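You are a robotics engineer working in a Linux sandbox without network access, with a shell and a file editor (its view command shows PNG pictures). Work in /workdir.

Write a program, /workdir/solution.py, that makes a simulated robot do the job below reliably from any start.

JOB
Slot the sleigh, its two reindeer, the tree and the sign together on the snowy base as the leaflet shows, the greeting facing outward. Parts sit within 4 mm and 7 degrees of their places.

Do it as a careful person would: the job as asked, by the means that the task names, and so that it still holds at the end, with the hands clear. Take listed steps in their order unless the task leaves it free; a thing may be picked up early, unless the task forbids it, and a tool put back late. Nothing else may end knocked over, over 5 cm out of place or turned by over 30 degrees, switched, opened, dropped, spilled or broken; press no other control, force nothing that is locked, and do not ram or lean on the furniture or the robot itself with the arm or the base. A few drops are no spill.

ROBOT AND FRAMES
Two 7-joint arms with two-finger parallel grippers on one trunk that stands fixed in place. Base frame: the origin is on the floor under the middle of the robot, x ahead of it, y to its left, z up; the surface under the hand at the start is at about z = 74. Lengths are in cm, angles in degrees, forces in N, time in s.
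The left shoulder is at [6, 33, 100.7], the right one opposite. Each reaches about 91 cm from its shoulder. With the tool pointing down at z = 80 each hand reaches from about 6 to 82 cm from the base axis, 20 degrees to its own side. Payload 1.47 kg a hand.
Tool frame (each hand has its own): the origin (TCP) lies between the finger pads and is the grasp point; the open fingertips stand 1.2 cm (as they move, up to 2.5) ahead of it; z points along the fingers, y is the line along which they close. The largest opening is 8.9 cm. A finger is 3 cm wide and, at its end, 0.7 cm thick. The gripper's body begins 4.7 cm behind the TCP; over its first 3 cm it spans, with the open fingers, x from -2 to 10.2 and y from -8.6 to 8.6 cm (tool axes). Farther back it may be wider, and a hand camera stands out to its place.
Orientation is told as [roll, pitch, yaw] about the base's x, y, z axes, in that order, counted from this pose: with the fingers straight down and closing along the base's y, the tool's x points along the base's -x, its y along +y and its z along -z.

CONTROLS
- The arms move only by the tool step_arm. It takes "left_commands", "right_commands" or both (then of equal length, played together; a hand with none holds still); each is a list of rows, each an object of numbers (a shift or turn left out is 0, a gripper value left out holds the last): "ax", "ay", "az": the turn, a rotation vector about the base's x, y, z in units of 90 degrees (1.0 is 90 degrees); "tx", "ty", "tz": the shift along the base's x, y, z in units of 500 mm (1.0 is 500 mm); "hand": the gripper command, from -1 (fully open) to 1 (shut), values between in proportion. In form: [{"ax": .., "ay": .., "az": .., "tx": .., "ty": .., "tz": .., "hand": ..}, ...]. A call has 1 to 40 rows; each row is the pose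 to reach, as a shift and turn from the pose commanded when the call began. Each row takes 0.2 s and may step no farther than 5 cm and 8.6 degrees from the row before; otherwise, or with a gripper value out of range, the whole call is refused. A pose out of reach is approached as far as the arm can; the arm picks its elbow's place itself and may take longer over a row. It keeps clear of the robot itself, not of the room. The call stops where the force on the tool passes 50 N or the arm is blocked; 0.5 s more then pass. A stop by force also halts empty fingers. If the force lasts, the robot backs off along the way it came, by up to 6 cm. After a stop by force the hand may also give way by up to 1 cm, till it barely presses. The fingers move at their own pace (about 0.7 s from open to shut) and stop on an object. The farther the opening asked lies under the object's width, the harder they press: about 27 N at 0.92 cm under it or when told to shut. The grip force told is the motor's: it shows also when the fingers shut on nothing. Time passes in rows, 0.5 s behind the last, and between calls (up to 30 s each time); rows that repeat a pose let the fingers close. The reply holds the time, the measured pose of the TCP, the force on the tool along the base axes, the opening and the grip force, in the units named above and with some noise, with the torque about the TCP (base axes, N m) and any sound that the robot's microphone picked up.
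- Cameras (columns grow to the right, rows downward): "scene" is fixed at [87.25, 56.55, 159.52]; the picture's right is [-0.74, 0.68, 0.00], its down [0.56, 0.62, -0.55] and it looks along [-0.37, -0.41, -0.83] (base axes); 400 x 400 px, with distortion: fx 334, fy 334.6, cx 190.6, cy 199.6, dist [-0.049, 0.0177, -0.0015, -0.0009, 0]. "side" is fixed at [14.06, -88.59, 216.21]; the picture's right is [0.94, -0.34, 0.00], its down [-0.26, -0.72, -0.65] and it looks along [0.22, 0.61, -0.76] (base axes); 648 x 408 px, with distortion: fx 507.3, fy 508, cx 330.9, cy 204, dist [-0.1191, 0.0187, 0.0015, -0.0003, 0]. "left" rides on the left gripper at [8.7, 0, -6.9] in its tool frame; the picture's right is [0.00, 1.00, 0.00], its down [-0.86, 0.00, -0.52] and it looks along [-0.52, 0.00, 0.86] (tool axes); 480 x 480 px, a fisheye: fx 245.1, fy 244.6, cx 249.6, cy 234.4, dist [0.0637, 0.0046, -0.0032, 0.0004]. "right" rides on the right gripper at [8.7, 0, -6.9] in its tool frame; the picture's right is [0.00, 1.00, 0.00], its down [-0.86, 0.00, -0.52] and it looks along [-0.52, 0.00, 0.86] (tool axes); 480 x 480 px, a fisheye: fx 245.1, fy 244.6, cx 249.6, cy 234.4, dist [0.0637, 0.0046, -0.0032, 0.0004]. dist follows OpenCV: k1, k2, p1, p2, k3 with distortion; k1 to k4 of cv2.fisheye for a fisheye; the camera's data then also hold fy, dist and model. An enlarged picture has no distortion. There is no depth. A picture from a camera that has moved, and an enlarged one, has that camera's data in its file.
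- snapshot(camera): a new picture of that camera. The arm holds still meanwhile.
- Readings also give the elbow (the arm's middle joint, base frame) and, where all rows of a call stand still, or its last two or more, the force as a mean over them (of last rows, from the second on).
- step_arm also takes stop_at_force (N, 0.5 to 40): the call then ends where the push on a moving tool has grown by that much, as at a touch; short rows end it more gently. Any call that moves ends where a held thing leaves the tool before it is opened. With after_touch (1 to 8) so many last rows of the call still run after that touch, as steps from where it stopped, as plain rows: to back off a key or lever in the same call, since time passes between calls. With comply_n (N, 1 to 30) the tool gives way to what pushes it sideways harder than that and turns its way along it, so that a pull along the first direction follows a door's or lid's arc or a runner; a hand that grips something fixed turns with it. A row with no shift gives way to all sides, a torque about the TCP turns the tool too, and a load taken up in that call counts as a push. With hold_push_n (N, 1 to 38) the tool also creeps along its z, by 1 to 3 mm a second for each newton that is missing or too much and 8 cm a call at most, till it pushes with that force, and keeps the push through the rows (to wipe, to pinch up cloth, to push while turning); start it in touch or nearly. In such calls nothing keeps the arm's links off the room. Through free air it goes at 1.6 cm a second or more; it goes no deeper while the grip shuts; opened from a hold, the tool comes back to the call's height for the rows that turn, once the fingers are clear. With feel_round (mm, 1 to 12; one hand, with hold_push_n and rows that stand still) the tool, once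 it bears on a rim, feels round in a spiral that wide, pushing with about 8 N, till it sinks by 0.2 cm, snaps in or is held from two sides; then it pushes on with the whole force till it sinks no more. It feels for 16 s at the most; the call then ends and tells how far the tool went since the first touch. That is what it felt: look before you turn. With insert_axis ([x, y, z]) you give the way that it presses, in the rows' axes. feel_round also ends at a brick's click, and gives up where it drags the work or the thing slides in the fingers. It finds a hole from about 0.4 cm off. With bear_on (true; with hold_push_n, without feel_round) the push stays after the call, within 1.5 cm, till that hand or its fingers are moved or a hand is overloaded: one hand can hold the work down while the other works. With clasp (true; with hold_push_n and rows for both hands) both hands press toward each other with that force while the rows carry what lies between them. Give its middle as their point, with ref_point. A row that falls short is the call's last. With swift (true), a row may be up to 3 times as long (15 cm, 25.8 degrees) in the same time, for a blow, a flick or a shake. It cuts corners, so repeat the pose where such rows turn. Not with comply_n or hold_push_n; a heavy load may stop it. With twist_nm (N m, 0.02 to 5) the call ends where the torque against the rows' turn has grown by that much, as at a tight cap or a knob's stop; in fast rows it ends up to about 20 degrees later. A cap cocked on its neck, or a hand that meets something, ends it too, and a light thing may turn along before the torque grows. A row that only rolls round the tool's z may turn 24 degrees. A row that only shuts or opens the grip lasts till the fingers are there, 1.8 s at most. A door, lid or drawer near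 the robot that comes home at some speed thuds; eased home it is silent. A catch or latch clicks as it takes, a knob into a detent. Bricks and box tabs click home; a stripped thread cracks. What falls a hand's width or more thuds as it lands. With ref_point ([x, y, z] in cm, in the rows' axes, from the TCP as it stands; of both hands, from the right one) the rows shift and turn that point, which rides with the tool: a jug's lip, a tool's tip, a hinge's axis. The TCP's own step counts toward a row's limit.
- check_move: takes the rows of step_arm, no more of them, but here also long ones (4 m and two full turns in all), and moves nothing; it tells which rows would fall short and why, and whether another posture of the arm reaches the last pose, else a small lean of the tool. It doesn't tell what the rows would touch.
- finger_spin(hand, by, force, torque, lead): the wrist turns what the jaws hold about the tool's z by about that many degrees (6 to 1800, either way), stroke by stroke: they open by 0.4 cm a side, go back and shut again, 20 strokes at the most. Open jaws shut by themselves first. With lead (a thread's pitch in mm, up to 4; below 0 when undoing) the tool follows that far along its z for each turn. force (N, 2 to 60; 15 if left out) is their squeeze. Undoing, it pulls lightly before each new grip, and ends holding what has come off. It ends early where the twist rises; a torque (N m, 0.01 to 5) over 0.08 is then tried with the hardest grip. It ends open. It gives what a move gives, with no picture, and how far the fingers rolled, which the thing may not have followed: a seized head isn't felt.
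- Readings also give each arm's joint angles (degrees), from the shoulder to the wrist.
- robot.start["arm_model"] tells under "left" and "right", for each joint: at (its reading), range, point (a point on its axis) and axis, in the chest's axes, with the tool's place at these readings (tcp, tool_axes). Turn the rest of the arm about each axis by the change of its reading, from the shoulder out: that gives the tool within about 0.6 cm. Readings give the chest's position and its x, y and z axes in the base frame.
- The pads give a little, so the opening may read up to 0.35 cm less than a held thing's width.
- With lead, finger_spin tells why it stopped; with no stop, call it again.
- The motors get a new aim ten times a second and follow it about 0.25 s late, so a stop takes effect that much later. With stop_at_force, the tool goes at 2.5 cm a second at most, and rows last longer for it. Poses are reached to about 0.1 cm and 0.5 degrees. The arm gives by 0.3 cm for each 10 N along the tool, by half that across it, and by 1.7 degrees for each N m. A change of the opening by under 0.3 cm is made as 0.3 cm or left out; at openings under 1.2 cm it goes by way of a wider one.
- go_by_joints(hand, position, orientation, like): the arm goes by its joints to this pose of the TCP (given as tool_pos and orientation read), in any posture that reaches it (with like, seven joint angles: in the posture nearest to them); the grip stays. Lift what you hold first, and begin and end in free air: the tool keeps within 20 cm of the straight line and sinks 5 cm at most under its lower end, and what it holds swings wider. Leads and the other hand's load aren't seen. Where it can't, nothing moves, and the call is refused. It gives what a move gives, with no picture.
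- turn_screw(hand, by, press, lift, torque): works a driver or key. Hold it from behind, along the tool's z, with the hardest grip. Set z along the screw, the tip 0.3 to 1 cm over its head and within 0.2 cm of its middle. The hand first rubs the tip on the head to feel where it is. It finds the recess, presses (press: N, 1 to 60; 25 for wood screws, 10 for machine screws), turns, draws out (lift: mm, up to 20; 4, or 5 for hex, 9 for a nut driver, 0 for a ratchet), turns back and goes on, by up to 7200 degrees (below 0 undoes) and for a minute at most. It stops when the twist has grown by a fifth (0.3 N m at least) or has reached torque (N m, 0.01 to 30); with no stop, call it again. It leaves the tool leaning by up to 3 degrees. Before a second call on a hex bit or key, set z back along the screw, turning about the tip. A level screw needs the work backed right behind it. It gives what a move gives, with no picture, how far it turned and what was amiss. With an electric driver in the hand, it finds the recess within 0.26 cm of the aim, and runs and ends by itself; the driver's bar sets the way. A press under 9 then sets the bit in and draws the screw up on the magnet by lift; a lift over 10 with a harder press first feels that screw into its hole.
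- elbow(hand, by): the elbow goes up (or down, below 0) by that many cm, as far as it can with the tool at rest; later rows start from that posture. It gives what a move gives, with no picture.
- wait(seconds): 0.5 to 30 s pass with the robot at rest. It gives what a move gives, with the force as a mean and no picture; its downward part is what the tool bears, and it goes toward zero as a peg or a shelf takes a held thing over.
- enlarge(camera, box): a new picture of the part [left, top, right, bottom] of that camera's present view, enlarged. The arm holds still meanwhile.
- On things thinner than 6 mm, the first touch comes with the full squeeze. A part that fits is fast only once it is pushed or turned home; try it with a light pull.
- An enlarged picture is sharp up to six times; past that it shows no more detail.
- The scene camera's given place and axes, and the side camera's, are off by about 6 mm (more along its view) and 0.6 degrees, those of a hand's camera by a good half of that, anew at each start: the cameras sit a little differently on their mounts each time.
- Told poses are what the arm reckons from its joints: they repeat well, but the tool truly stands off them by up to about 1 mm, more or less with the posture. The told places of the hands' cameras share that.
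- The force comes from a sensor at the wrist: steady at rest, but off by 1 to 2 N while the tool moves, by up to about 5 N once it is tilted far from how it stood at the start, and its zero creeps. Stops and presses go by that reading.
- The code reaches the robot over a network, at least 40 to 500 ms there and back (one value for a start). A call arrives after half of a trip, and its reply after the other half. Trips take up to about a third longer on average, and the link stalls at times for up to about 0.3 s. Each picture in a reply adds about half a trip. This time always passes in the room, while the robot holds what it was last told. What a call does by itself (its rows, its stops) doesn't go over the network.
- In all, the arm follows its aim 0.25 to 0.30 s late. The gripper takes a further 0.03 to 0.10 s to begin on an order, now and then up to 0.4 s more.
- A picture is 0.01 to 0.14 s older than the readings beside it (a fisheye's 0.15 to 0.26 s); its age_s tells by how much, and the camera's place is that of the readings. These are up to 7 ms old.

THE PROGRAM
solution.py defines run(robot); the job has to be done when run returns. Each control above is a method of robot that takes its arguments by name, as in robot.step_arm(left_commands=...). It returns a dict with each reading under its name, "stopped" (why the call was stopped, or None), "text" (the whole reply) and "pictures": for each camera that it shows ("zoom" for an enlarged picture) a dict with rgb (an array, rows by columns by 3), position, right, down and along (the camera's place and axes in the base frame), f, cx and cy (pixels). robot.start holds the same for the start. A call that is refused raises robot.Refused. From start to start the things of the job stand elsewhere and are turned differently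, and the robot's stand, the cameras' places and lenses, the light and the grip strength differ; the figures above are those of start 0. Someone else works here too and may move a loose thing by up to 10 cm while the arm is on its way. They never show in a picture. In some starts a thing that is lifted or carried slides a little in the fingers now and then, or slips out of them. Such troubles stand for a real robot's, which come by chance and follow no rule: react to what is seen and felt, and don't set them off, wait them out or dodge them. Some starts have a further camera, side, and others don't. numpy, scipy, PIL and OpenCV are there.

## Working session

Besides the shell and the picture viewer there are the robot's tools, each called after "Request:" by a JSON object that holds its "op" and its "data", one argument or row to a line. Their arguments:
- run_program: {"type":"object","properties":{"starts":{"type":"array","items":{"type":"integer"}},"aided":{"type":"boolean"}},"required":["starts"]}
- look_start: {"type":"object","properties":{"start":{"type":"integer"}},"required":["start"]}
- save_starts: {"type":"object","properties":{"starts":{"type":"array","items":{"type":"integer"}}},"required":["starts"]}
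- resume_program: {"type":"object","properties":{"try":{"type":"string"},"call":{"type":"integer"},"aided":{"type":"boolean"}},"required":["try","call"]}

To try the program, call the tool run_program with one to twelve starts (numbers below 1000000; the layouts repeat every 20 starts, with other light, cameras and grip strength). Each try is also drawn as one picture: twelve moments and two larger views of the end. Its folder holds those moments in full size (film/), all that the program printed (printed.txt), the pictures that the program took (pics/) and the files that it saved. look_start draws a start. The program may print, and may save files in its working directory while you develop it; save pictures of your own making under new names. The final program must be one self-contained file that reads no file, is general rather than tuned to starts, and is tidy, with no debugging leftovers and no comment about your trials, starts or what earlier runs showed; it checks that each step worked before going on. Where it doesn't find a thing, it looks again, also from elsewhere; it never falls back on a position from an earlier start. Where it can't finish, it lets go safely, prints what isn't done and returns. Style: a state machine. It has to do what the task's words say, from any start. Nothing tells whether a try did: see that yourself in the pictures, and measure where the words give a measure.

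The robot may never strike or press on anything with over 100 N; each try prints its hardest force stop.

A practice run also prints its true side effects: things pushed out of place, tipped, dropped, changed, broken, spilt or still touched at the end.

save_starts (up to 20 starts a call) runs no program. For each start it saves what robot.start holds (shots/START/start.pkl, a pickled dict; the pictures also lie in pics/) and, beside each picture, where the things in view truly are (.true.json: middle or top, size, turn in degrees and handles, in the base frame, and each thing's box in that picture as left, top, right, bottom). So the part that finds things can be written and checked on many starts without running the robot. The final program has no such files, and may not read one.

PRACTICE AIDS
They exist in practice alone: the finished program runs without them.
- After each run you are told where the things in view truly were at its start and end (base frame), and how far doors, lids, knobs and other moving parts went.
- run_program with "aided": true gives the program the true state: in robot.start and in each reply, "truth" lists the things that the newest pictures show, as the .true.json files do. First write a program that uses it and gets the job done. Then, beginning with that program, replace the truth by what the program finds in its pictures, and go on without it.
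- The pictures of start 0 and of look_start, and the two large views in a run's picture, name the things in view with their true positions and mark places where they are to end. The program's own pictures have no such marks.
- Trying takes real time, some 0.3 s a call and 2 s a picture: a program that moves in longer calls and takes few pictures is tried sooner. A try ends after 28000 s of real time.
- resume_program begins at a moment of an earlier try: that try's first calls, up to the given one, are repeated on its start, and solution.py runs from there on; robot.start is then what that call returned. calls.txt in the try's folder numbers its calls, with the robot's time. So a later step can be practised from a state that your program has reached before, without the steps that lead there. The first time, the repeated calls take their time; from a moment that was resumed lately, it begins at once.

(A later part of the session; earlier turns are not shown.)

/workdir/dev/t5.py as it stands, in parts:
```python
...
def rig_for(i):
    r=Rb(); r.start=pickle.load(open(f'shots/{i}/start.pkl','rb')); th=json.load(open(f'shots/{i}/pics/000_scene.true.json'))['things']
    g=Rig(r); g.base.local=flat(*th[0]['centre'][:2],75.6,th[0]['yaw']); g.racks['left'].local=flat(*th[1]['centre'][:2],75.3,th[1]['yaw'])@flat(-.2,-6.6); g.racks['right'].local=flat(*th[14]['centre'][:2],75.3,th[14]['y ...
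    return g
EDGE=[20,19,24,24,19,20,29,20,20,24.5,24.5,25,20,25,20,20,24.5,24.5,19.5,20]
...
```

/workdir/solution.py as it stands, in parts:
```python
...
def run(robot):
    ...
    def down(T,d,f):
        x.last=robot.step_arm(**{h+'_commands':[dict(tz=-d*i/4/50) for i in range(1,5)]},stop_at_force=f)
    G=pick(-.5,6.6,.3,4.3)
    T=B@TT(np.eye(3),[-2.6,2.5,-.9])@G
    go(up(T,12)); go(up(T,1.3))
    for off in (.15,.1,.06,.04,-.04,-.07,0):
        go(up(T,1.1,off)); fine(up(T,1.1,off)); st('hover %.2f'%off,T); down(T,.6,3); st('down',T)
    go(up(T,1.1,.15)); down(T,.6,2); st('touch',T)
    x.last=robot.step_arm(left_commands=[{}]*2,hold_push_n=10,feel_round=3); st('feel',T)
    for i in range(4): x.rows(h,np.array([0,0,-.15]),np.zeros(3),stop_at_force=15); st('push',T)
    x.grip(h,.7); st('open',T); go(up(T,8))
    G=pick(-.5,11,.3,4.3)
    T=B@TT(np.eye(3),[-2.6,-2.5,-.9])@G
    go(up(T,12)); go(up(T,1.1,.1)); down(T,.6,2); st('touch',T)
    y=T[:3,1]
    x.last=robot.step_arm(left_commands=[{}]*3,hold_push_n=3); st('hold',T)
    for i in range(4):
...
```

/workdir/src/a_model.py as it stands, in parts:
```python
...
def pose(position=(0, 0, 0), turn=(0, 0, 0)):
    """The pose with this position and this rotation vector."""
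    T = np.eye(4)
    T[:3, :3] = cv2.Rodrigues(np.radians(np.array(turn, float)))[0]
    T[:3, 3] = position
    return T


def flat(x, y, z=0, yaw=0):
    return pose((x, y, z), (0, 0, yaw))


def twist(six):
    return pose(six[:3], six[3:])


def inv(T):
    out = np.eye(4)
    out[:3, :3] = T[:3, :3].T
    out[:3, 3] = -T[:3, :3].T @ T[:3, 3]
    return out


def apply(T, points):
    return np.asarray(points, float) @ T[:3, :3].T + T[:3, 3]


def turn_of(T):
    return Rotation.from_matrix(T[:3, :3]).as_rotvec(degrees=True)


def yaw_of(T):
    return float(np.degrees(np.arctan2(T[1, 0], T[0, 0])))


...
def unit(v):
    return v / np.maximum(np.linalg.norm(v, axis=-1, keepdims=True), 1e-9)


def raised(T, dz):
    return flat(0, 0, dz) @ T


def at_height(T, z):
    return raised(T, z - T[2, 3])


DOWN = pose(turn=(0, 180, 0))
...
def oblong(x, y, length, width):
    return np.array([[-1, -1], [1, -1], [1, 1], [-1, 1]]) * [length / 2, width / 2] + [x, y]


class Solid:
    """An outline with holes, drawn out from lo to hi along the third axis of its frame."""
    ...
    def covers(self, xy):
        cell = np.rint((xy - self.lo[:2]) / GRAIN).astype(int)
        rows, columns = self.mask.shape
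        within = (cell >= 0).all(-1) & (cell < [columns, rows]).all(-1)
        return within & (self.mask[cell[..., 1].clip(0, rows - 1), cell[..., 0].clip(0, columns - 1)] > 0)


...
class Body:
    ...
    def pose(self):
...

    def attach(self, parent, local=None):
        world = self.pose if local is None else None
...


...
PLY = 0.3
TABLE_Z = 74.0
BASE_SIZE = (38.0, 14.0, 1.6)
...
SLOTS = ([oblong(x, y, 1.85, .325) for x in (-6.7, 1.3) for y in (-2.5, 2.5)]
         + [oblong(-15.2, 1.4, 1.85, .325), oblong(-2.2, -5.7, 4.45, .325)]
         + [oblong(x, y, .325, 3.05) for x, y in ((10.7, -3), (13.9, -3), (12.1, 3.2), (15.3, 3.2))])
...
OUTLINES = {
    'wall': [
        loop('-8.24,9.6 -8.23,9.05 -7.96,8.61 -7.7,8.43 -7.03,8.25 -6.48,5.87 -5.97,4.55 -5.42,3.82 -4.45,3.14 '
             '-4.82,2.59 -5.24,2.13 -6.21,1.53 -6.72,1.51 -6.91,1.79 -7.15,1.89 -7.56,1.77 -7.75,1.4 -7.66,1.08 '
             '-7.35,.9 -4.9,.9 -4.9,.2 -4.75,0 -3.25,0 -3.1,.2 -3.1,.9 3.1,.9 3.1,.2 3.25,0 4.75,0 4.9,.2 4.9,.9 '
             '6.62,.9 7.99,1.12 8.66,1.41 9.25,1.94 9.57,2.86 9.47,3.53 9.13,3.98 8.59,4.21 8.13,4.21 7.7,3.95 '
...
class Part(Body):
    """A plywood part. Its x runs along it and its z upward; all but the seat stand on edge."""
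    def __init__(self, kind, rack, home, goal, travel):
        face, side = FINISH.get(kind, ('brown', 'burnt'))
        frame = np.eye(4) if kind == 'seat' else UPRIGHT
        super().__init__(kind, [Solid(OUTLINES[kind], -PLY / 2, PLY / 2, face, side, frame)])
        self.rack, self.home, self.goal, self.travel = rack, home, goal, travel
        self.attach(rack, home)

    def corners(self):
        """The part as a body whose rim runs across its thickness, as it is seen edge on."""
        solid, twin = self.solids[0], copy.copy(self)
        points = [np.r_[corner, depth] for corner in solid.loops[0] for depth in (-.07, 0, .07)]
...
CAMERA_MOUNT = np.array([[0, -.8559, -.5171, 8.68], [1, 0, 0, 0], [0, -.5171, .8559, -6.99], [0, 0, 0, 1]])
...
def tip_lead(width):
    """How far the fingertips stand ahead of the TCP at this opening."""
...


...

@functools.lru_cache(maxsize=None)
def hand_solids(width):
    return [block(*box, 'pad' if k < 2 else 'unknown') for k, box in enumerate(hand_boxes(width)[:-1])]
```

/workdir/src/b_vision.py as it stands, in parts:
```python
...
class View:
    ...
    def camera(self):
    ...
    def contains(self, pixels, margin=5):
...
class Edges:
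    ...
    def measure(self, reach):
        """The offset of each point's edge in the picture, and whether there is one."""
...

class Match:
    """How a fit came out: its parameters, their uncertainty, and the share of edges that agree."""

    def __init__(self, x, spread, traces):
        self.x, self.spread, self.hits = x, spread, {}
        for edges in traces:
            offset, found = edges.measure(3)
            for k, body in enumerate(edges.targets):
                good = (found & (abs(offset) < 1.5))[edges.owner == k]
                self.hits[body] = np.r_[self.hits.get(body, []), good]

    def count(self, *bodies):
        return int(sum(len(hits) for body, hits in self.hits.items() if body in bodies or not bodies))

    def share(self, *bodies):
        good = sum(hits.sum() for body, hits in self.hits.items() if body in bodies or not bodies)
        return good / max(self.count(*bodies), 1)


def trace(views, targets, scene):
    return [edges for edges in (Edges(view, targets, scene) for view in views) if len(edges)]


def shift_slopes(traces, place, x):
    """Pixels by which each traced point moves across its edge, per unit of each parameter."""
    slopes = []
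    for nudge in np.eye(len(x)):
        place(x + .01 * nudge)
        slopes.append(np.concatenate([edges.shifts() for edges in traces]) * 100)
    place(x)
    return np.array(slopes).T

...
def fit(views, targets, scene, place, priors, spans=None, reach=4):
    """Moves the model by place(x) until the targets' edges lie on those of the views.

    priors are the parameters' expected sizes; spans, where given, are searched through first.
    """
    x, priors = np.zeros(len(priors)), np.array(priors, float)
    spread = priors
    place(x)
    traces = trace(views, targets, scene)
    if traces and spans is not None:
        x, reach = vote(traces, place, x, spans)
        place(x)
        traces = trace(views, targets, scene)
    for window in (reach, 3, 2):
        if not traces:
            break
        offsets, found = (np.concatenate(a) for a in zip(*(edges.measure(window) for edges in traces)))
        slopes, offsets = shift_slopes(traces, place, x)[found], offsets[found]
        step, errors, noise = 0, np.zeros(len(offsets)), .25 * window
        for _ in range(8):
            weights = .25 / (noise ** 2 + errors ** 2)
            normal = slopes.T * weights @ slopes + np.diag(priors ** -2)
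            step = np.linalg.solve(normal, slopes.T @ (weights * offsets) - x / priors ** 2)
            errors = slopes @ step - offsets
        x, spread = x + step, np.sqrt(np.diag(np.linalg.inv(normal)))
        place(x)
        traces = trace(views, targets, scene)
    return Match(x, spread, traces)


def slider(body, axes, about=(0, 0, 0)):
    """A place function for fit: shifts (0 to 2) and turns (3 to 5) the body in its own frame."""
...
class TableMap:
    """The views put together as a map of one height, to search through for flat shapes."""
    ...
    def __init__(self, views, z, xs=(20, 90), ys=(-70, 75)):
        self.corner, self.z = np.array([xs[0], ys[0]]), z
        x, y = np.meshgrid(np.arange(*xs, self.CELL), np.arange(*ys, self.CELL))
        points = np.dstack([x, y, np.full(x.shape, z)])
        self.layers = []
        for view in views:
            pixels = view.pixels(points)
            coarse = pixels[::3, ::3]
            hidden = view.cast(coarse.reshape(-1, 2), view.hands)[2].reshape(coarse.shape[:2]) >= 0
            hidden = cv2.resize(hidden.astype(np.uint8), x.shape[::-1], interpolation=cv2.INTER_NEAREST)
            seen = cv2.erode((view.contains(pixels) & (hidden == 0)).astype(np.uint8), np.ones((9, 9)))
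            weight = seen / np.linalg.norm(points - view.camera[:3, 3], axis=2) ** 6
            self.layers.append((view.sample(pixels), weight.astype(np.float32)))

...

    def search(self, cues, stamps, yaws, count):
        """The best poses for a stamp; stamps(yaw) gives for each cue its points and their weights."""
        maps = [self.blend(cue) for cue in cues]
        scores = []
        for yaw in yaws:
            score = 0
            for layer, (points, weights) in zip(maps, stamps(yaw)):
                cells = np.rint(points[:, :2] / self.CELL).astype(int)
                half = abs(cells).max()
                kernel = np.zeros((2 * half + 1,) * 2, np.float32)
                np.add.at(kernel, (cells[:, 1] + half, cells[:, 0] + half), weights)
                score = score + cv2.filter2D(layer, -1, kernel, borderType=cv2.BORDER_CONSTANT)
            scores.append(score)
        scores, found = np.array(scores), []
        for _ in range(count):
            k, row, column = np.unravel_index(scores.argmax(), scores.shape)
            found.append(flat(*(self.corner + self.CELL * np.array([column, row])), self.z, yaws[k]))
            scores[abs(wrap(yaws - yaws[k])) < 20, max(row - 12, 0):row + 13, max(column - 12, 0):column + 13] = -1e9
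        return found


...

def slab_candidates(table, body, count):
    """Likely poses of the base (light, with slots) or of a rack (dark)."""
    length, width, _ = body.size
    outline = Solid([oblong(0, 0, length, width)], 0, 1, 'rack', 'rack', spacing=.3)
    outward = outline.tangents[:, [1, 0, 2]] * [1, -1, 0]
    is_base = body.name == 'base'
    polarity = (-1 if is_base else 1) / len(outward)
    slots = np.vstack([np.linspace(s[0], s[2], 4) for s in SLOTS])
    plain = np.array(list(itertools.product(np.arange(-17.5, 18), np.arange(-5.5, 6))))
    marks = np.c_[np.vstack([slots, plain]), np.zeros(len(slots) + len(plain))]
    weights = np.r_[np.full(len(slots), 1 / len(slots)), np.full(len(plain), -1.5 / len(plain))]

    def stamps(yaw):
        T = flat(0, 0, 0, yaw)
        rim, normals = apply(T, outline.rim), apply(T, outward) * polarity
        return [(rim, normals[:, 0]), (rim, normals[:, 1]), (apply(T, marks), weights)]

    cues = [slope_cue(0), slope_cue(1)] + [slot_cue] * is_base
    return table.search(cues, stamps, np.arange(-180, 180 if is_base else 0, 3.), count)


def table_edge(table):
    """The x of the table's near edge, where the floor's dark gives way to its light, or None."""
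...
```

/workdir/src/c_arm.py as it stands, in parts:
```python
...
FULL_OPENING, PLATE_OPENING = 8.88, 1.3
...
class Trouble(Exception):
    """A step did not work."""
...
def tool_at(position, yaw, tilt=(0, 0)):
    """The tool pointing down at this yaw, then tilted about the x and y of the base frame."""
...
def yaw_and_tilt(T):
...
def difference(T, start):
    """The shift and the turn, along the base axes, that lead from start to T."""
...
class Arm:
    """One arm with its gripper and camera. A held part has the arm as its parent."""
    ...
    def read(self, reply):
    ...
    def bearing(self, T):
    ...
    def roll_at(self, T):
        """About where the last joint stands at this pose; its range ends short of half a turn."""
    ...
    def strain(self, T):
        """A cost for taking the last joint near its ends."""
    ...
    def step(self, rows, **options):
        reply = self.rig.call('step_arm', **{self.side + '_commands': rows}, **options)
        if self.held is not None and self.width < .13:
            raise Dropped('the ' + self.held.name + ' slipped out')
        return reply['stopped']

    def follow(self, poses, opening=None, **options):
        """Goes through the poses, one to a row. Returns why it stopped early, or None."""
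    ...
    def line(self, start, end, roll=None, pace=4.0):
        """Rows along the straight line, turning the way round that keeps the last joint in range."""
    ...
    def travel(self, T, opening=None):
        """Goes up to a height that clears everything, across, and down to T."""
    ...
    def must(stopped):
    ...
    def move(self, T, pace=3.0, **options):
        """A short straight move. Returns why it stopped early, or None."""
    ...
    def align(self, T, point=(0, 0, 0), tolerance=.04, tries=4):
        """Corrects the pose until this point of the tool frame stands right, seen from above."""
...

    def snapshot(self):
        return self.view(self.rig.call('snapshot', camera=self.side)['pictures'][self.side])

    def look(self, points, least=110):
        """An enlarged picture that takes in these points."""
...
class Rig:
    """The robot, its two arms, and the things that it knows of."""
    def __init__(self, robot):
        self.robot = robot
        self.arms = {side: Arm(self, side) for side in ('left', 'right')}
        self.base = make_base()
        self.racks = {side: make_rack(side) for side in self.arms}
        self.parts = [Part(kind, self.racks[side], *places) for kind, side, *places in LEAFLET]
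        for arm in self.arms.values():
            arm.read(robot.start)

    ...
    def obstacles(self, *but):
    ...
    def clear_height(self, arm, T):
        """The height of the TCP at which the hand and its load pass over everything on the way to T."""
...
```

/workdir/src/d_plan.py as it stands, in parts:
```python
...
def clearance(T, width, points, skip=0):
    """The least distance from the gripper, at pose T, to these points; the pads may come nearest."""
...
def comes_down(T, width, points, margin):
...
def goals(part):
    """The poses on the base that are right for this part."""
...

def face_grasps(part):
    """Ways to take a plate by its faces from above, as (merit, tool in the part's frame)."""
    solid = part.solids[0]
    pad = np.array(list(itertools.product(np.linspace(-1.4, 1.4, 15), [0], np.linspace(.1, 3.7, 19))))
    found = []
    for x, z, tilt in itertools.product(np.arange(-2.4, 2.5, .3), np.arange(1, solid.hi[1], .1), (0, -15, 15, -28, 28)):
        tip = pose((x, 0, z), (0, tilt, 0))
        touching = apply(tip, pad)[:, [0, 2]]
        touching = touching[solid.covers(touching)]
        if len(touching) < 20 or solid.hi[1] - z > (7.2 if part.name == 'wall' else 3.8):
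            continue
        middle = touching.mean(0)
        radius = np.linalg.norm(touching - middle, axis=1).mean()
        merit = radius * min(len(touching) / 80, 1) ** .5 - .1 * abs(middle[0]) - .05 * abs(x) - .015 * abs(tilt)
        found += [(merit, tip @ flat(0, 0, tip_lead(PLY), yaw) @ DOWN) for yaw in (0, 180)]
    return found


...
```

```bash
cd /workdir; mkdir -p old; cp src/d_plan.py old/d_plan_shove.py; cp solution.py old/explore.py
python - <<'E'
import re
p='src/b_vision.py'; s=open(p).read()
a=s.index('class Match:'); b=s.index('def trace(')
s=s[:a]+'''class Match:
    """How a fit came out: its parameters, their uncertainty, and the share of edges that agree.

    support tells for each parameter that share among the edges which depend on it.
    """

    def __init__(self, x, spread, traces, place):
        self.x, self.spread = x, spread
        self.good, self.owners, self.support = np.zeros(0, bool), [], np.zeros(len(x))
        if traces:
            offsets, found = measure_all(traces, 3)
            self.good = found & (abs(offsets) < 1.5)
            self.owners = [edges.targets[k] for edges in traces for k in edges.owner]
            weights = shift_slopes(traces, place, x) ** 2
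            self.support = self.good @ weights / (weights.sum(0) + 1e-9)

    def hits(self, body):
        return self.good if body is None else self.good[[owner is body for owner in self.owners]]

    def count(self, body=None):
        return len(self.hits(body))

    def share(self, body=None):
        return self.hits(body).sum() / max(self.count(body), 1)


def measure_all(traces, reach):
    return [np.concatenate(column) for column in zip(*(edges.measure(reach) for edges in traces))]


'''+s[b:]
s=s.replace("offsets, found = (np.concatenate(a) for a in zip(*(edges.measure(window) for edges in traces)))","offsets, found = measure_all(traces, window)")
s=s.replace("return Match(x, spread, traces)","return Match(x, spread, traces, place)")
s=s.replace('''    def search(self, cues, stamps, yaws, count):
        """The best poses for a stamp; stamps(yaw) gives for each cue its points and their weights."""''','''    def search(self, cues, stamps, yaws, count, near=None):
        """The best poses for a stamp; stamps(yaw) gives for each cue its points and their weights."""''')
s=s.replace('''        scores, found = np.array(scores), []
''','''        scores, found = np.array(scores), []
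        if near is not None:
            scores[:, np.linalg.norm(self.points[..., :2] - near[:2, 3], axis=2) > 14] = -1e9
''')
s=s.replace('''        points = np.dstack([x, y, np.full(x.shape, z)])
''','''        self.points = points = np.dstack([x, y, np.full(x.shape, z)])
''')
s=s.replace('''def slab_candidates(table, body, count):
    """Likely poses of the base (light, with slots) or of a rack (dark)."""''','''def slab_candidates(table, body, count, near=None):
    """Likely poses of the base (light, with slots) or of a rack (dark), anywhere or near a pose."""''')
s=s.replace('''    return table.search(cues, stamps, np.arange(-180, 180 if is_base else 0, 3.), count)
''','''    if near is not None:
        return table.search(cues, stamps, yaw_of(near) + np.arange(-45, 46, 3.), count, near)
    found = table.search(cues, stamps, np.arange(-180, 180 if is_base else 0, 3.), count)
    return found if is_base else [T @ flat(0, 0, 0, yaw) for T in found for yaw in (0, 180)]
''')
open(p,'w').write(s)

p='src/d_plan.py'; s=open(p).read()
a=s.index('def face_grasps'); 
s=s[:a]+'''@functools.lru_cache(maxsize=None)
def grasps(kind):
    """The opening for a kind of part, and its grasps from the best down, as (merit, tool in its frame)."""
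    if kind == 'seat':
        return 6.8, [(1, flat(0, 0, tip_lead(5.6) - .5, yaw) @ DOWN) for yaw in (90, -90)]
    solid = Solid(OUTLINES[kind], 0, PLY, 'brown', 'burnt')
    pad = np.array(list(itertools.product(np.linspace(-1.4, 1.4, 15), [0], np.linspace(.1, 3.7, 19))))
    heights = np.arange(max(1, solid.hi[1] - (7.2 if kind == 'wall' else 3.8)), solid.hi[1], .1)
    found = []
    for x, z, tilt in itertools.product(np.arange(-2.4, 2.5, .3), heights, (0, -15, 15, -28, 28)):
        tip = pose((x, 0, z), (0, tilt, 0))
        touching = apply(tip, pad)[:, [0, 2]]
        touching = touching[solid.covers(touching)]
        if len(touching) < 20:
            continue
        middle = touching.mean(0)
        radius = np.linalg.norm(touching - middle, axis=1).mean()
        merit = radius * min(len(touching) / 80, 1) ** .5 - .1 * abs(middle[0]) - .05 * abs(x) - .015 * abs(tilt)
        found += [(merit, tip @ flat(0, 0, tip_lead(PLY), yaw) @ DOWN) for yaw in (0, 180)]
    return PLATE_OPENING, sorted(found, key=lambda grasp: -grasp[0])


def near(points, T, radius):
    return points[np.linalg.norm(points[:, :2] - T[:2, 3], axis=1) < radius]


def plan_grasp(rig, arm, part):
    """The opening, the tool's pose in the part's frame, and the goal that goes with it."""
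    opening, ranked = grasps(part.name)
    around, own = rig.obstacles(part), apply(part.pose, part.rim)
    at_pick, at_place = near(around, part.pose, 18), near(around, rig.base.pose @ part.goal, 18)
    best = (-np.inf,)
    for merit, grasp in ranked:
        if merit < best[0]:
            break
        pick = part.pose @ grasp
        for goal in goals(part):
            place = rig.base.pose @ goal @ grasp
            slack = min(arm.slack(raised(pick, 1)), arm.slack(raised(place, part.travel + 1)))
            rolls = abs(arm.roll_at(pick) - arm.roll_at(place))
            worth = merit - arm.strain(pick) - arm.strain(place) - rolls / 2000 - .3 * max(1.5 - slack, 0)
            if (worth > best[0] and comes_down(place, opening, at_place, .19) and comes_down(pick, opening, at_pick, .19)
                    and clearance(pick, opening, own, skip=10) > .3):
                best = (worth, opening, grasp, goal)
    if len(best) == 1:
        raise Trouble('no room to grip the ' + part.name)
    return best[1:]


def overreach(rig, slab_pose, places):
    """By how much the farthest of these places on a slab, each given with its part, is out of easy reach."""
    slacks = [rig.arms[part.rack.side].slack(tool_at(apply(slab_pose @ place, part.reach), 0)) for part, place in places]
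    return max(2 - min(slacks), 0)


def between(start, end, count):
    """Flat poses from start to end, evenly spaced."""
    shift, turn = difference(end, start)
    return [pose(start[:3, 3] + a * shift, (0, 0, yaw_of(start) + a * turn[2])) for a in np.linspace(0, 1, count)]


def room(rig, slab, T):
    """The gaps from the base or a rack, at pose T, to the other two and to the table's near edge."""
    corners = oblong(0, 0, *slab.size[:2])
    rim = np.vstack([np.linspace(a, b, 40) for a, b in zip(corners, np.roll(corners, 1, 0))])
    rim = apply(T, np.c_[rim, np.zeros(len(rim))])
    others = [other for other in (rig.base, *rig.racks.values()) if other is not slab]
    gaps = [(abs(apply(inv(other.pose), rim)[:, :2]) - np.array(other.size[:2]) / 2).max(1).min() for other in others]
    return np.r_[gaps, rim[:, 0].min() - rig.edge]


def way_is_free(rig, slab, target):
    least = np.minimum(room(rig, slab, slab.pose) - .1, 2)
    return all((room(rig, slab, T) >= least).all() for T in between(slab.pose, target, 9)[::-1])


def base_target(rig, places):
    """The nearest pose to which the base can slide so that these places are within easy reach."""
    start, options = rig.base.pose, []
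    for x, y, yaw in itertools.product(np.arange(-18, 3, 1.5), np.arange(-12, 13, 1.5), range(-28, 29, 7)):
        T = flat(x, y) @ start @ flat(0, 0, 0, yaw)
        options.append((8 * overreach(rig, flat(.8, 0) @ T, places) + np.hypot(x, y) + .35 * abs(yaw), T))
    return next(T for _, T in sorted(options, key=lambda option: option[0]) if way_is_free(rig, rig.base, T))


def plan_press(rig, slab, target):
    """Where to press on the base or a rack with open fingers to slide it: the arm, and its tool in the slab's frame."""
    points = rig.obstacles(slab)
    length, width, _ = slab.size
    best = (np.inf, None, None)
    for x, y, yaw, arm in itertools.product(np.arange(-12, 13, 2.), np.arange(-11, 12, 1.1), (0, 90, 180, 270),
                                            rig.arms.values()):
        press = flat(x, y, tip_lead(FULL_OPENING), yaw) @ DOWN
        tips = apply(press, [[0, -5, 0], [0, 5, 0]])
        if (abs(tips[:, :2]) > [length / 2 - 1.5, width / 2 - 1.5]).any():
            continue
        ends = [slab.pose @ press, target @ press]
        cost = np.hypot(x, y) + sum(5 * arm.strain(T) + 5 * max(3 - arm.slack(T), 0) - arm.slack(T) / 20 for T in ends)
        if (cost < best[0] and abs(arm.roll_at(ends[0]) - arm.roll_at(ends[1])) < 150
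                and comes_down(ends[0], FULL_OPENING, points, .4)):
            best = (cost, arm, press)
    if best[1] is None:
        raise Trouble('no room to press on the ' + slab.name)
    return best[1:]
'''
open(p,'w').write(s)

p='src/a_model.py'; s=open(p).read()
s=s.replace('''        self.attach(rack, home)

''','''        self.attach(rack, home)
        self.middle = (self.rim.min(0) + self.rim.max(0)) / 2
        self.reach = np.array([0, 0, self.rim[:, 2].max() + 1])

''')
open(p,'w').write(s)
p='src/c_arm.py'; s=open(p).read()
s=s.replace('''        self.parts = [Part(kind''','''        self.edge = 30.0
        self.parts = [Part(kind''')
open(p,'w').write(s)
E
cat > src/e_find.py <<'E'
# ------------------------------------------------------------------ finding things

LOOKOUTS = ((52, 40, 106, -90), (42, 22, 108, -30), (60, 24, 102, -70), (36, 44, 102, -50))
PARKING = (34, 50, 100, -90)


def mirrored_pose(arm, x, y, z, yaw):
    return tool_at((x, arm.sign * y, z), arm.sign * yaw)


def aimed_at(target, yaw, distance, tilt=(0, 0)):
    """The tool's pose from which its camera has the target in full view, ahead of the fingers."""
    T = tool_at((0, 0, 0), yaw, tilt)
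    T[:3, 3] = target - apply(T @ CAMERA_MOUNT, distance * np.array([0, -.17, .985]))
    return T


def yaw_for_roll(arm, target, roll):
    return arm.bearing(pose(target)) + arm.sign * (roll - 180)


def surroundings(point, radius):
    return point + radius * np.array([[1, 0, 0], [-1, 0, 0], [0, 1, 0], [0, -1, 0]])


def make_room(rig, arm):
    """Parks the other arm."""
    other = rig.other(arm)
    parking = mirrored_pose(other, *PARKING)
    if np.linalg.norm(other.pose[:3, 3] - parking[:3, 3]) > 3:
        other.travel(parking)


def refit(rig, slab, views, focus, span=.6):
    """Fits the base or a rack, with its parts, to the views. Keeps the old pose where they disagree."""
    before = slab.local
    place = slider(slab, (0, 1, 2, 5), apply(inv(slab.pose), focus))
    match = fit(views, rig.group(slab), rig.scene, place, (1, 1, .08, 3), (span, span, 0, 1 + span))
    if match.count() > 100 and match.share() > .6 and match.support[:2].min() > .55 and match.spread[:2].max() < .08:
        return match
    slab.local = before
    return None


def search(rig, slab, views, near_to=None):
    """Searches wide views for the base or a rack. Returns whether it was found."""
    table, group = TableMap(views, TABLE_Z + slab.size[2]), rig.group(slab)
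    before, best = slab.local, (.55, None)
    for candidate in slab_candidates(table, slab, 4, near_to):
        view = min(views, key=lambda view: np.linalg.norm(view.camera[:3, 3] - candidate[:3, 3]))
        slab.local = candidate
        match = fit([view], group, group, slider(slab, (0, 1, 5)), (1, 1, 3), (.8, .8, 3))
        score = (match.share() + match.support[:2].min()) / 2
        if match.count() > 150 and score > best[0]:
            best = (score, slab.local)
    slab.local = before if best[1] is None else best[1]
    return best[1] is not None


def find_again(rig, arm, slab):
    """Finds the base or a rack that is no longer where it was, from one place after another."""
    last = slab.pose
    for roll, near_to in ((None, last), (90, last), (-90, last), (20, None)):
        height = max(rig.clear_height(arm, arm.pose), 97)
        if roll is None:
            arm.travel(at_height(arm.pose, height))
        else:
            arm.travel(at_height(aimed_at(last[:3, 3], yaw_for_roll(arm, last[:3, 3], roll), 30), height))
        if search(rig, slab, [arm.snapshot()], near_to):
            return
    raise Trouble('the ' + slab.name + ' is not to be seen')


def sight(rig, arm, slab, focus, radius=8):
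    """Looks at a point of the base or a rack from where the arm is. Returns the view if the slab is there."""
    view = arm.look(surroundings(focus, radius))
    if refit(rig, slab, [view], focus) or refit(rig, slab, [view], focus, 2):
        return view
    return None


def calibrate(rig, arm):
    """Finds how the arm's camera truly sits on its mount, from the base seen in several postures."""
    base, views, sightings = rig.base, [], []
    marks = np.c_[np.vstack(SLOTS), np.zeros(4 * len(SLOTS))]
    make_room(rig, arm)
    for roll, lean, distance in ((115, 0, 20), (60, 22, 26), (0, 0, 20), (-60, 22, 26), (-115, 0, 20)):
        focus = apply(base.pose, (-2.5, 0, 0))
        yaw = yaw_for_roll(arm, focus, roll)
        tilt = lean * unit(np.cross(focus - arm.shoulder, [0, 0, 1]))[:2]
        T = aimed_at(focus, yaw, distance, tilt)
        arm.travel(at_height(T, max(T[2, 3], rig.clear_height(arm, T) - 4)))
        view = arm.look(surroundings(focus, 11))
        place = slider(base, range(6), (-2.5, 0, 0))
        match = fit([view], rig.group(base), rig.scene, place, (1, 1, .4, 1, 1, 3), (2, 2, 0, 0, 0, 3))
        pixels = view.pixels(apply(base.pose, marks))
        level = flat(*base.pose[:2, 3], TABLE_Z + BASE_SIZE[2], yaw_of(base.pose))
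        place(np.zeros(6))
        if match.count() < 100 or match.support[:2].min() < .55:
            return False
        base.local = level
        views.append(view)
        sightings.append((view.contains(pixels), pixels))

    def placer():
        move_base, mount = slider(base, (0, 1, 2, 5)), arm.mount_error

        def place(x):
            move_base(x[6:])
            arm.mount_error = mount @ twist(x[:6])
        return place

    def misfit(x):
        place(x)
        errors = [(view.pixels(apply(base.pose, marks)) - pixels)[inside].ravel()
                  for view, (inside, pixels) in zip(views, sightings)]
        return np.concatenate(errors + [4 * x / priors])

    before, place, priors = arm.mount_error, placer(), np.array([.4, .4, .4, .6, .6, .6, 2, 2, .04, 3])
    if np.abs(misfit(least_squares(misfit, np.zeros(10)).x)[:-10]).mean() > 3:
        arm.mount_error = before
        return False
    fit(views, rig.group(base), rig.scene, placer(), priors / 8, reach=6)
    return True
E
cat > src/f_job.py <<'E'
# ------------------------------------------------------------------ the job

HOME_TOLERANCE = 0.18


def descent(arm, T, gentle=()):
    """Rows straight down to T; they are short near the given heights above T, where a touch may come."""
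    height, poses = arm.pose[2, 3] - T[2, 3], []
    while height > 0:
        height = max(height - (.15 if any(-.3 < height - h < .45 for h in gentle) else .4), 0)
        poses.append(raised(T, height))
    return poses + [T]


def held_pose(part, tool):
    """The part's pose in the tool frame once the pads have centred it between them."""
    local = inv(tool) @ part.pose
    across = local[:3, 0 if part.name == 'seat' else 1]
    onto = np.array([0, np.sign(across[1]), 0])
    local = pose(turn=np.degrees(np.cross(across, onto))) @ local
    local[1, 3] = 0
    return local


class Job:
    """The state machine. Each state is a method that returns the next state, or None at the end."""

    def __init__(self, robot):
        self.rig = Rig(robot)
        self.todo = list(self.rig.parts)
        self.uncalibrated = list(self.rig.arms.values())
        self.part = self.arm = self.opening = self.grasp = self.goal = None
        self.visits = {}

    def run(self):
        state = self.survey
        while state is not None:
            key = (state.__name__, self.part)
            self.visits[key] = self.visits.get(key, 0) + 1
            try:
                state = state() if self.visits[key] <= 8 else self.give_up()
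            except Trouble as trouble:
                print('Trouble:', trouble)
                state = self.give_up()

    def survey(self):
        """Finds the base and both racks."""
        rig, views = self.rig, []
        missing = [rig.base, *rig.racks.values()]
        for lookout in LOOKOUTS:
            for arm in rig.arms.values():
                arm.travel(mirrored_pose(arm, *lookout))
            views += [arm.snapshot() for arm in rig.arms.values()]
            missing = [slab for slab in missing if not search(rig, slab, views[-2:])]
            if not missing:
                rig.edge = table_edge(TableMap(views, TABLE_Z, xs=(10, 45))) or rig.edge
                return self.calibrate
        raise Trouble('the ' + missing[0].name + ' is not to be seen')

    def calibrate(self):
        arm = self.uncalibrated[-1]
        if calibrate(self.rig, arm):
            self.uncalibrated.pop()
        else:
            find_again(self.rig, arm, self.rig.base)
        return self.calibrate if self.uncalibrated else self.choose

    def choose(self):
        """Takes up the next part in the leaflet's order."""
        rig = self.rig
        if not self.todo:
            return self.finish
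        self.part = self.todo[0]
        self.arm = rig.arms[self.part.rack.side]
        if overreach(rig, rig.base.pose, self.places()) > .5:
            return self.draw_base
        if overreach(rig, self.part.rack.pose, [(self.part, raised(self.part.local, -3))]) > .5:
            return self.draw_rack
        return self.approach

    def places(self):
        return [(part, raised(part.goal, part.travel)) for part in self.todo]

    def slide(self, slab, target):
        """Presses on the base or a rack with the fingertips and slides it over the table."""
        rig = self.rig
        arm, press = plan_press(rig, slab, target)
        make_room(rig, arm)
        arm.travel(raised(slab.pose @ press, 9), FULL_OPENING)
        if not sight(rig, arm, slab, apply(slab.pose, press[:3, 3] * [1, 1, 0]), 11):
            find_again(rig, arm, slab)
            return
        start = slab.pose
        arm.must(arm.move(raised(start @ press, 1.5), stop_at_force=10))
        arm.follow(descent(arm, raised(start @ press, -.3), [.3]), stop_at_force=4)
        press = inv(start) @ arm.pose
        shift, turn = difference(target, start)
        path = between(start, target, int(np.linalg.norm(shift) / .8 + abs(turn[2]) / 3) + 2)
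        arm.follow([T @ press for T in path[:1] * 5 + path + path[-1:]], hold_push_n=22)
        moved = arm.pose @ inv(press)
        slab.local = flat(*moved[:2, 3], start[2, 3], yaw_of(moved))
        arm.must(arm.move(raised(arm.pose, 10)))
        if not sight(rig, arm, slab, apply(slab.pose, press[:3, 3] * [1, 1, 0]), 11):
            find_again(rig, arm, slab)

    def draw_base(self):
        """Slides the base to where the arms reach all places on it."""
        self.slide(self.rig.base, base_target(self.rig, self.places()))
        return self.choose

    def draw_rack(self):
        """Slides a rack nearer until the arm reaches the next part."""
        rack = self.part.rack
        far = overreach(self.rig, rack.pose, [(self.part, raised(self.part.local, -3))])
        self.slide(rack, flat(-far - .5, 0) @ rack.pose)
        return self.choose

    def approach(self):
        """Goes over the part and finds just where it stands."""
        rig, arm, part = self.rig, self.arm, self.part
        make_room(rig, arm)
        self.opening, self.grasp, self.goal = plan_grasp(rig, arm, part)
        pick = part.pose @ self.grasp
        aside = pick[:3, 1] * 4.5
        aside *= np.sign(aside @ (arm.shoulder - pick[:3, 3]))
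        arm.travel(at_height(pose(aside) @ pick, rig.clear_height(arm, pick)), self.opening)
        view = sight(rig, arm, part.rack, apply(part.pose, part.middle), 9)
        if view is None:
            find_again(rig, arm, part.rack)
            return self.choose
        match = fit([view], [part], rig.scene, slider(part, (0, 1)), (.5, .1), (.6, 0))
        if match.share() < .55:
            raise Trouble('the ' + part.name + ' is not in its place')
        return self.grip

    def grip(self):
        """Takes the part and lifts it out of its rack."""
        arm, part = self.arm, self.part
        pick = part.pose @ self.grasp
        above = raised(pick, apply(part.pose, part.rim)[:, 2].max() - pick[2, 3] + 3.6)
        over = at_height(pick, max(arm.pose[2, 3], above[2, 3]))
        arm.must(arm.follow(arm.line(arm.pose, over) + arm.line(over, above, pace=2.5)))
        arm.must(arm.move(pick, pace=.5, stop_at_force=5))
        arm.align(pick, tolerance=.07, tries=2)
        arm.grip(0)
        if abs(arm.width - (5.6 if part.name == 'seat' else PLY) + .05) > (.4 if part.name == 'seat' else .13):
            raise Trouble('the fingers did not close on the ' + part.name)
        part.attach(arm, held_pose(part, arm.pose))
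        arm.held = part
        arm.must(arm.move(raised(arm.pose, 1.5), pace=.5))
        return self.carry

    def seated(self):
        """The tool's pose when the held part is home."""
        return self.rig.base.pose @ self.goal @ inv(self.part.local)

    def carry(self):
        """Brings the part over its place and finds just where that is."""
        rig, arm, part = self.rig, self.arm, self.part
        T = self.seated()
        arm.travel(at_height(T, max(rig.clear_height(arm, T), T[2, 3] + part.travel + 2)))
        if not sight(rig, arm, rig.base, apply(rig.base.pose, self.goal[:3, 3]), 9):
            find_again(rig, arm, rig.base)
            return self.carry
        return self.aim

    def aim(self):
        """Lowers the part to just above its slots and looks once more."""
        rig, arm, part = self.rig, self.arm, self.part
        hover = raised(self.seated(), part.travel + 1)
        arm.must(arm.follow(arm.line(arm.pose, hover, pace=2) + [hover]))
        view = sight(rig, arm, rig.base, apply(rig.base.pose, self.goal[:3, 3]), 7)
        if view is None:
            return self.carry
        axes = (0, 1, 5) if part.name == 'seat' else (1, 3, 5)
        fit([view], [part], rig.scene, slider(part, axes, part.middle), (.1, .1, 1) if part.name == 'seat' else (.1, .3, .3))
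        return self.insert

    def insert(self):
        """Slides the part in, feeling round for the slot where it catches."""
        arm, part = self.arm, self.part
        T = self.seated()
        arm.align(raised(T, part.travel + .3), part.local[:3, 3])
        for spiral in (3, 5, None):
            stopped = arm.follow(descent(arm, raised(T, -.3), [part.travel + .2, .2]), stop_at_force=7)
            if arm.pose[2, 3] - T[2, 3] < HOME_TOLERANCE:
                return self.release
            if spiral:
                arm.step([{}] * 2, hold_push_n=10, feel_round=spiral, insert_axis=[0, 0, -1])
                T = at_height(arm.pose, T[2, 3])
                if arm.pose[2, 3] - T[2, 3] < HOME_TOLERANCE:
                    return self.release
        arm.must(arm.move(raised(self.seated(), part.travel + 3), pace=1))
        return self.aim

    def release(self):
        """Lets go and looks whether the part sits in its place."""
        rig, arm, part = self.rig, self.arm, self.part
        arm.held = None
        part.attach(rig.base, self.goal)
        arm.grip(self.opening)
        start = arm.pose
        up = at_height(start, rig.clear_height(arm, start))
        aside = start[:3, 1] * 7
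        aside *= np.sign(aside @ (arm.shoulder - start[:3, 3]))
        arm.must(arm.follow(arm.line(start, up, pace=2) + arm.line(up, pose(aside) @ up)))
        view = sight(rig, arm, rig.base, apply(part.pose, part.middle), 9)
        if view is not None:
            fit([view], [part], rig.scene, slider(part, range(6)), (.05, .05, .5, 3, 3, 1), (0, 0, .8, 0, 0, 0))
            part.attach(rig.base, self.goal)
        self.todo.remove(part)
        return self.choose

    def finish(self):
        for arm in self.rig.arms.values():
            make_room(self.rig, arm)

    def give_up(self):
        print('Not done:', ', '.join(part.name for part in self.todo))


def run(robot):
    Job(robot).run()
E
cat > dev/footer.py <<'E'


# ---- development aids
import pickle, sys, time
np.set_printoptions(precision=2, suppress=True, linewidth=220)
_log = open('log.txt', 'w'); _S = dict(t=0, n=0, job=None)
def log(*a): print('%6.1f' % _S['t'], *a, file=_log, flush=True)
_view = Arm.view
def view(self, picture):
    v = _view(self, picture); _S['n'] += 1; v.n = _S['n']; v.rgb = picture['rgb']; g = self.rig
    par = lambda b: None if b.parent is None else getattr(b.parent, 'name', None) or b.parent.side
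    p = {k: w for k, w in picture.items() if k != 'rgb'}; p['png'] = cv2.imencode('.png', picture['rgb'])[1]
    v.rec = dict(pic=p, side=self.side, t=_S['t'], state=_S.get('state'), part=_S.get('part'),
                 arms={s: (a.pose, a.width, a.mount_error) for s, a in g.arms.items()},
                 bodies=[(par(b), b.local) for b in (g.base, *g.racks.values(), *g.parts)])
    pickle.dump(v.rec, open('v%03d.pkl' % v.n, 'wb'))
    return v
Arm.view = view
_fit = fit
def fit(views, targets, scene, place, priors, spans=None, reach=4):
    t = time.process_time(); m = _fit(views, targets, scene, place, priors, spans, reach)
    log('   fit', [v.n for v in views], targets[0].name, len(targets), 'x', m.x, 'sp', m.spread, 'share %.2f' % m.share(), m.count(), 'sup', m.support, '%.1fs' % (time.process_time() - t))
    return m
_call = Rig.call
def call(self, control, **kw):
    r = _call(self, control, **kw); _S['t'] = r.get('t', _S['t'])
    if control not in ('snapshot', 'enlarge'):
        side = kw.get('hand') or ('left' if 'left_commands' in kw else 'right'); a = self.arms[side]; j = _S['job']; extra = ''
        if a.held is not None and j.goal is not None and _S.get('state') in ('aim', 'insert'):
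            e = inv(self.base.pose @ j.goal) @ a.held.pose; extra = 'err %s %s' % ((10 * e[:3, 3]).round(1), turn_of(e).round(1))
        txt = [l[:110] for l in r['text'].split('\n') if not l.startswith(('left', 'right', 'chest', 't:'))]
        log('  ', side, len(kw.get(side + '_commands', [])), {k: v for k, v in kw.items() if 'commands' not in k} or '', a.pose[:3, 3], 'j7 %d' % a.roll, 'w', a.width, 'F', a.force, extra, txt or '')
    return r
Rig.call = call
def _wrap(name, f):
    def g(self, *a):
        _S['job'] = self; _S['state'] = name; _S['part'] = self.part and self.rig.parts.index(self.part)
        log(name.upper(), self.part and (self.part.name, _S['part']))
        try: return f(self, *a)
        except Trouble as e: log('TROUBLE', e); raise
        finally:
            if name in ('calibrate',): log('mounts', [np.r_[a.mount_error[:3, 3], turn_of(a.mount_error)] for a in self.rig.arms.values()])
            if name in ('survey', 'draw_base', 'draw_rack', 'calibrate'): log('slabs', [b.local is not None and np.r_[b.pose[:3, 3], yaw_of(b.pose)] for b in (self.rig.base, *self.rig.racks.values())], self.rig.edge)
    g.__name__ = name
    return g
for _n, _f in list(vars(Job).items()):
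    if callable(_f) and _n not in HELPERS and not _n.startswith('_'): setattr(Job, _n, _wrap(_n, _f))
E
cat > build.sh <<'E'
#!/bin/bash
cd /workdir
python - "$@" <<'P'
import glob,sys
s='\n\n'.join(open(f).read().rstrip('\n')+'\n' for f in sorted(glob.glob('src/[a-z]_*.py')))
if len(sys.argv)>1:
    s+="\nHELPERS = ('run','places','slide','seated')\n"+open('dev/footer.py').read()
    for f in sys.argv[2:]: s+='\n'+open(f).read()
open('solution.py','w').write(s); compile(s,'solution.py','exec')
P
E
chmod +x build.sh; ./build.sh dev; sed -i 's/\[a-d\]_/[a-z]_/' dev/lib.py
cat > dev/t7.py <<'E'
from t5 import *
for i in range(20):
    g=rig_for(i); g.edge=EDGE[i]; t=time.time(); pl=[(p,raised(p.goal,p.travel)) for p in g.parts]
    o=overreach(g,g.base.pose,pl); out='%d over %.1f'%(i,o)
    if o>.5:
        T=base_target(g,pl); d,w=difference(T,g.base.pose); arm,P=plan_press(g,g.base,T); out+=' -> %s %.0f left %.1f  %s %s'%(d[:2],w[2],overreach(g,T,pl),arm.side,P[:2,3])
    for s,r in g.racks.items():
        o=overreach(g,r.pose,[(p,raised(p.local,-3)) for p in g.parts if p.rack is r]); out+=' | %s %.1f'%(s,o)
        if o>.5: arm,P=plan_press(g,r,flat(-o,0)@r.pose); out+=' %s %s'%(arm.side,P[:2,3])
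    print(out,'%.1fs'%(time.time()-t))
g=rig_for(1)
for p in g.parts:
    t=time.time(); arm=g.arms[p.rack.side]; o,G,goal=plan_grasp(g,arm,p)
    print(p.name,apply(G,[0,0,2.5]).round(2),yaw_and_tilt(G),round(arm.roll_at(p.pose@G)),round(arm.roll_at(g.base.pose@goal@G)),'%.1f'%(time.time()-t)); p.attach(g.base,goal)
E
PYTHONDONTWRITEBYTECODE=1 python dev/t7.py
```

```text
0 over 11.6 -> [-12.  -6.] 0 left 0.0  left [ 0. -0.] | left 0.0 | right 0.0 1.2s
1 over 0.0 | left 0.0 | right 0.4 0.0s
2 over 18.4 -> [-15.   -7.5] -14 left 0.6  left [ 0. -0.] | left 1.9 left [ 2.  -4.4] | right 0.0 2.8s
3 over 5.2 -> [-6.  -1.5] 0 left 0.0  left [ 0. -0.] | left 0.0 | right 0.0 1.2s
4 over 9.7 -> [-15.   0.] 0 left 0.0  right [ 0. -0.] | left 0.0 | right 0.0 1.2s
5 over 0.0 | left 0.0 | right 0.0 0.0s
6 over 9.8 -> [-10.5   3. ] 0 left 0.0  left [ 0. -0.] | left 5.1 left [ 2.  -4.4] | right 2.7 right [0.  4.4] 3.6s
7 over 4.5 -> [-4.5 -3. ] 0 left 0.0  right [ 0. -0.] | left 0.0 | right 0.0 1.3s
8 over 5.5 -> [-6.  3.] 0 left 0.0  right [ 0. -0.] | left 0.3 | right 0.0 1.2s
9 over 18.1 -> [-13.5 -10.5] -21 left 0.0  left [ 0. -0.] | left 0.0 | right 6.2 right [0.  4.4] 2.2s
10 over 0.0 | left 0.0 | right 0.0 0.0s
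11 over 14.7 -> [-10.5 -12. ] 0 left 0.0  left [ 0. -0.] | left 2.3 left [ 2.  -4.4] | right 3.5 right [0.  4.4] 3.6s
12 over 15.3 -> [-18.   -1.5] 7 left 2.5  left [ 0. -0.] | left 0.0 | right 3.1 right [0.  4.4] 2.4s
13 over 4.0 -> [-7.5  0. ] 0 left 0.0  left [ 0. -0.] | left 0.0 | right 0.0 1.4s
14 over 10.2 -> [-9.   7.5] 0 left 0.0  right [ 0. -0.] | left 0.0 | right 0.9 right [0.  4.4] 2.2s
15 over 0.4 | left 0.0 | right 0.0 0.0s
16 over 8.3 -> [-6. -3.] -14 left 0.0  left [ 0. -0.] | left 0.0 | right 0.3 1.2s
17 over 9.1 -> [-9.  -4.5] 0 left 0.0  right [ 0. -0.] | left 0.0 | right 0.0 1.2s
18 over 0.0 | left 0.0 | right 0.0 0.0s
19 over 1.2 -> [-1.5 -1.5] 0 left 0.0  right [ 0. -0.] | left 0.0 | right 0.0 1.2s
wall [-0.    0.    3.11] (180.0, array([0., 0.])) -63 68 0.3
wall [-0.    0.    3.11] (180.0, array([0., 0.])) -65 69 0.0
bearer [-0.    0.    1.12] (180.0, array([0., 0.])) -56 -20 0.3
bearer [-0.    0.    1.12] (180.0, array([0., 0.])) -44 -23 0.2
seat [ 0.   -0.   -0.83] (-90.0, array([-0., -0.])) -10 -87 0.0
backrest [-0.    0.    3.12] (180.0, array([0., 0.])) -62 -17 1.7
dashboard [0.29 0.   2.62] (180.0, array([  0., -28.])) -52 -26 15.1
leg [-0.    0.    2.02] (0.0, array([ 0., -0.])) -92 -90 0.2
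leg [-0.    0.    2.02] (0.0, array([ 0., -0.])) -99 -90 0.0
leg [-0.    0.    2.02] (0.0, array([ 0., -0.])) -106 -85 0.0
leg [-0.    0.    2.02] (0.0, array([ 0., -0.])) -105 -85 0.0
body [0.9  0.   2.32] (180.0, array([0., 0.])) 85 0 0.5
body [0.6  0.   2.32] (180.0, array([0., 0.])) 79 5 0.4
antlers [-0.    0.    1.92] (0.0, array([ 0., -0.])) -95 -90 0.3
antlers [-0.    0.    1.92] (0.0, array([ 0., -0.])) -92 -85 0.1
short tree [-0.    0.    4.82] (0.0, array([ 0., -0.])) 115 80 0.2
tall tree [-0.    0.    7.92] (180.0, array([0., 0.])) -55 -10 1.1
star [0.9  0.   2.22] (180.0, array([ 0., 15.])) -45 -99 2.8
sign [-0.    0.    1.62] (180.0, array([0., 0.])) -58 70 0.3
```

Request:
{"op": "run_program", "data": {
  "starts": [0,1]
}}

```text
start 0: the program ran to its end; ended at 165 s after 74 calls; force stops 0; side effects: none; picture: runs/009_start0/film.png
truly, at the start (base frame, cm): snowy base middle [53.9, 12.2, 74.8], turned -1.0 degrees; sleigh wall middle [62.7, 43.4, 80.5], turned -96.0 degrees; seat bearer middle [45.7, 50.3, 76.5], turned -96.0 degrees; sleigh wall middle [67.1, 43.0, 80.5], turned -96.0 degrees; seat bearer middle [44.7, 40.4, 76.5], turned -96.0 degrees; sleigh backrest middle [54.4, 49.5, 78.1], turned -96.0 degrees; sleigh dashboard middle [53.4, 39.5, 77.3], turned -96.0 degrees; sleigh seat middle [41.2, -14.6, 76.3], turned -104.0 degrees; short tree half middle [58.8, 49.0, 79.6], turned -96.0 degrees; tall tree half middle [57.8, 39.1, 80.3], turned -96.0 degrees; tree star middle [48.9, 38.2, 77.2], turned -96.0 degrees; greeting sign middle [50.0, 48.9, 76.8], turned -96.0 degrees; reindeer body middle [57.5, -15.0, 77.9], turned -104.0 degrees; reindeer leg piece middle [49.7, -9.6, 78.2], turned -104.0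 degrees; reindeer leg piece middle [48.0, -16.4, 78.2], turned -104.0 degrees; antler piece middle [53.0, -14.5, 77.6], turned -104.0 degrees
truly, at the end (base frame, cm): snowy base middle [53.9, 12.2, 74.8], turned -1.0 degrees; sleigh wall middle [62.7, 43.4, 80.5], turned -96.0 degrees; seat bearer middle [45.7, 50.3, 76.5], turned -96.0 degrees; sleigh wall middle [67.1, 43.0, 80.5], turned -96.0 degrees; seat bearer middle [44.7, 40.4, 76.5], turned -96.0 degrees; sleigh backrest middle [54.4, 49.5, 78.1], turned -96.0 degrees; sleigh dashboard middle [53.4, 39.5, 77.3], turned -96.0 degrees; sleigh seat middle [41.2, -14.6, 76.3], turned -104.0 degrees; short tree half middle [58.8, 49.0, 79.6], turned -96.0 degrees; tall tree half middle [57.8, 39.1, 80.3], turned -96.0 degrees; tree star middle [48.9, 38.2, 77.2], turned -96.0 degrees; greeting sign middle [50.0, 48.9, 76.8], turned -96.0 degrees; reindeer body middle [57.5, -15.0, 77.9], turned -104.0 degrees; reindeer leg piece middle [49.7, -9.6, 78.2], turned -104.0 degrees; reindeer leg piece middle [48.0, -16.4, 78.2], turned -104.0 degrees; antler piece middle [53.0, -14.5, 77.6], turned -104.0 degrees
Not done: wall, wall, bearer, bearer, seat, backrest, dashboard, leg, leg, leg, leg, body, body, antlers, antlers, short tree, tall tree, star, sign

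start 1: the program ran to its end; ended at 170 s after 67 calls; force stops 0; side effects: sl side0 is still touched; picture: runs/009_start1/film.png
truly, at the start (base frame, cm): snowy base middle [51.8, -11.7, 74.8], turned 22.0 degrees; sleigh wall middle [56.8, 23.0, 80.5], turned -73.0 degrees; seat bearer middle [38.5, 22.8, 76.5], turned -73.0 degrees; sleigh wall middle [61.0, 24.3, 80.5], turned -73.0 degrees; seat bearer middle [41.4, 13.2, 76.5], turned -73.0 degrees; sleigh backrest middle [46.9, 25.4, 78.1], turned -73.0 degrees; sleigh dashboard middle [49.9, 15.8, 77.3], turned -73.0 degrees; sleigh seat middle [55.5, -40.9, 76.3], turned -89.0 degrees; short tree half middle [51.1, 26.7, 79.6], turned -73.0 degrees; tall tree half middle [54.1, 17.1, 80.3], turned -73.0 degrees; tree star middle [46.2, 12.8, 77.2], turned -73.0 degrees; greeting sign middle [43.0, 23.1, 76.8], turned -73.0 degrees; reindeer body middle [71.3, -37.0, 77.9], turned -89.0 degrees; reindeer leg piece middle [62.5, -33.8, 78.2], turned -89.0 degrees; reindeer leg piece middle [62.6, -40.8, 78.2], turned -89.0 degrees; antler piece middle [67.0, -37.7, 77.6], turned -89.0 degrees
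truly, at the end (base frame, cm): snowy base middle [51.8, -11.7, 74.8], turned 22.0 degrees; sleigh wall middle [48.8, -10.2, 81.8], turned 21.0 degrees; seat bearer middle [38.5, 22.8, 76.5], turned -73.0 degrees; sleigh wall middle [61.0, 24.3, 80.5], turned -73.0 degrees; seat bearer middle [41.4, 13.2, 76.5], turned -73.0 degrees; sleigh backrest middle [46.9, 25.4, 78.1], turned -73.0 degrees; sleigh dashboard middle [49.9, 15.8, 77.3], turned -73.0 degrees; sleigh seat middle [55.5, -40.9, 76.3], turned -89.0 degrees; short tree half middle [51.1, 26.7, 79.6], turned -73.0 degrees; tall tree half middle [54.1, 17.1, 80.3], turned -73.0 degrees; tree star middle [46.2, 12.8, 77.2], turned -73.0 degrees; greeting sign middle [43.0, 23.1, 76.8], turned -73.0 degrees; reindeer body middle [71.3, -37.0, 77.9], turned -89.0 degrees; reindeer leg piece middle [62.5, -33.8, 78.2], turned -89.0 degrees; reindeer leg piece middle [62.6, -40.8, 78.2], turned -89.0 degrees; antler piece middle [67.0, -37.7, 77.6], turned -89.0 degrees
Not done: wall, wall, bearer, bearer, seat, backrest, dashboard, leg, leg, leg, leg, body, body, antlers, antlers, short tree, tall tree, star, sign
```

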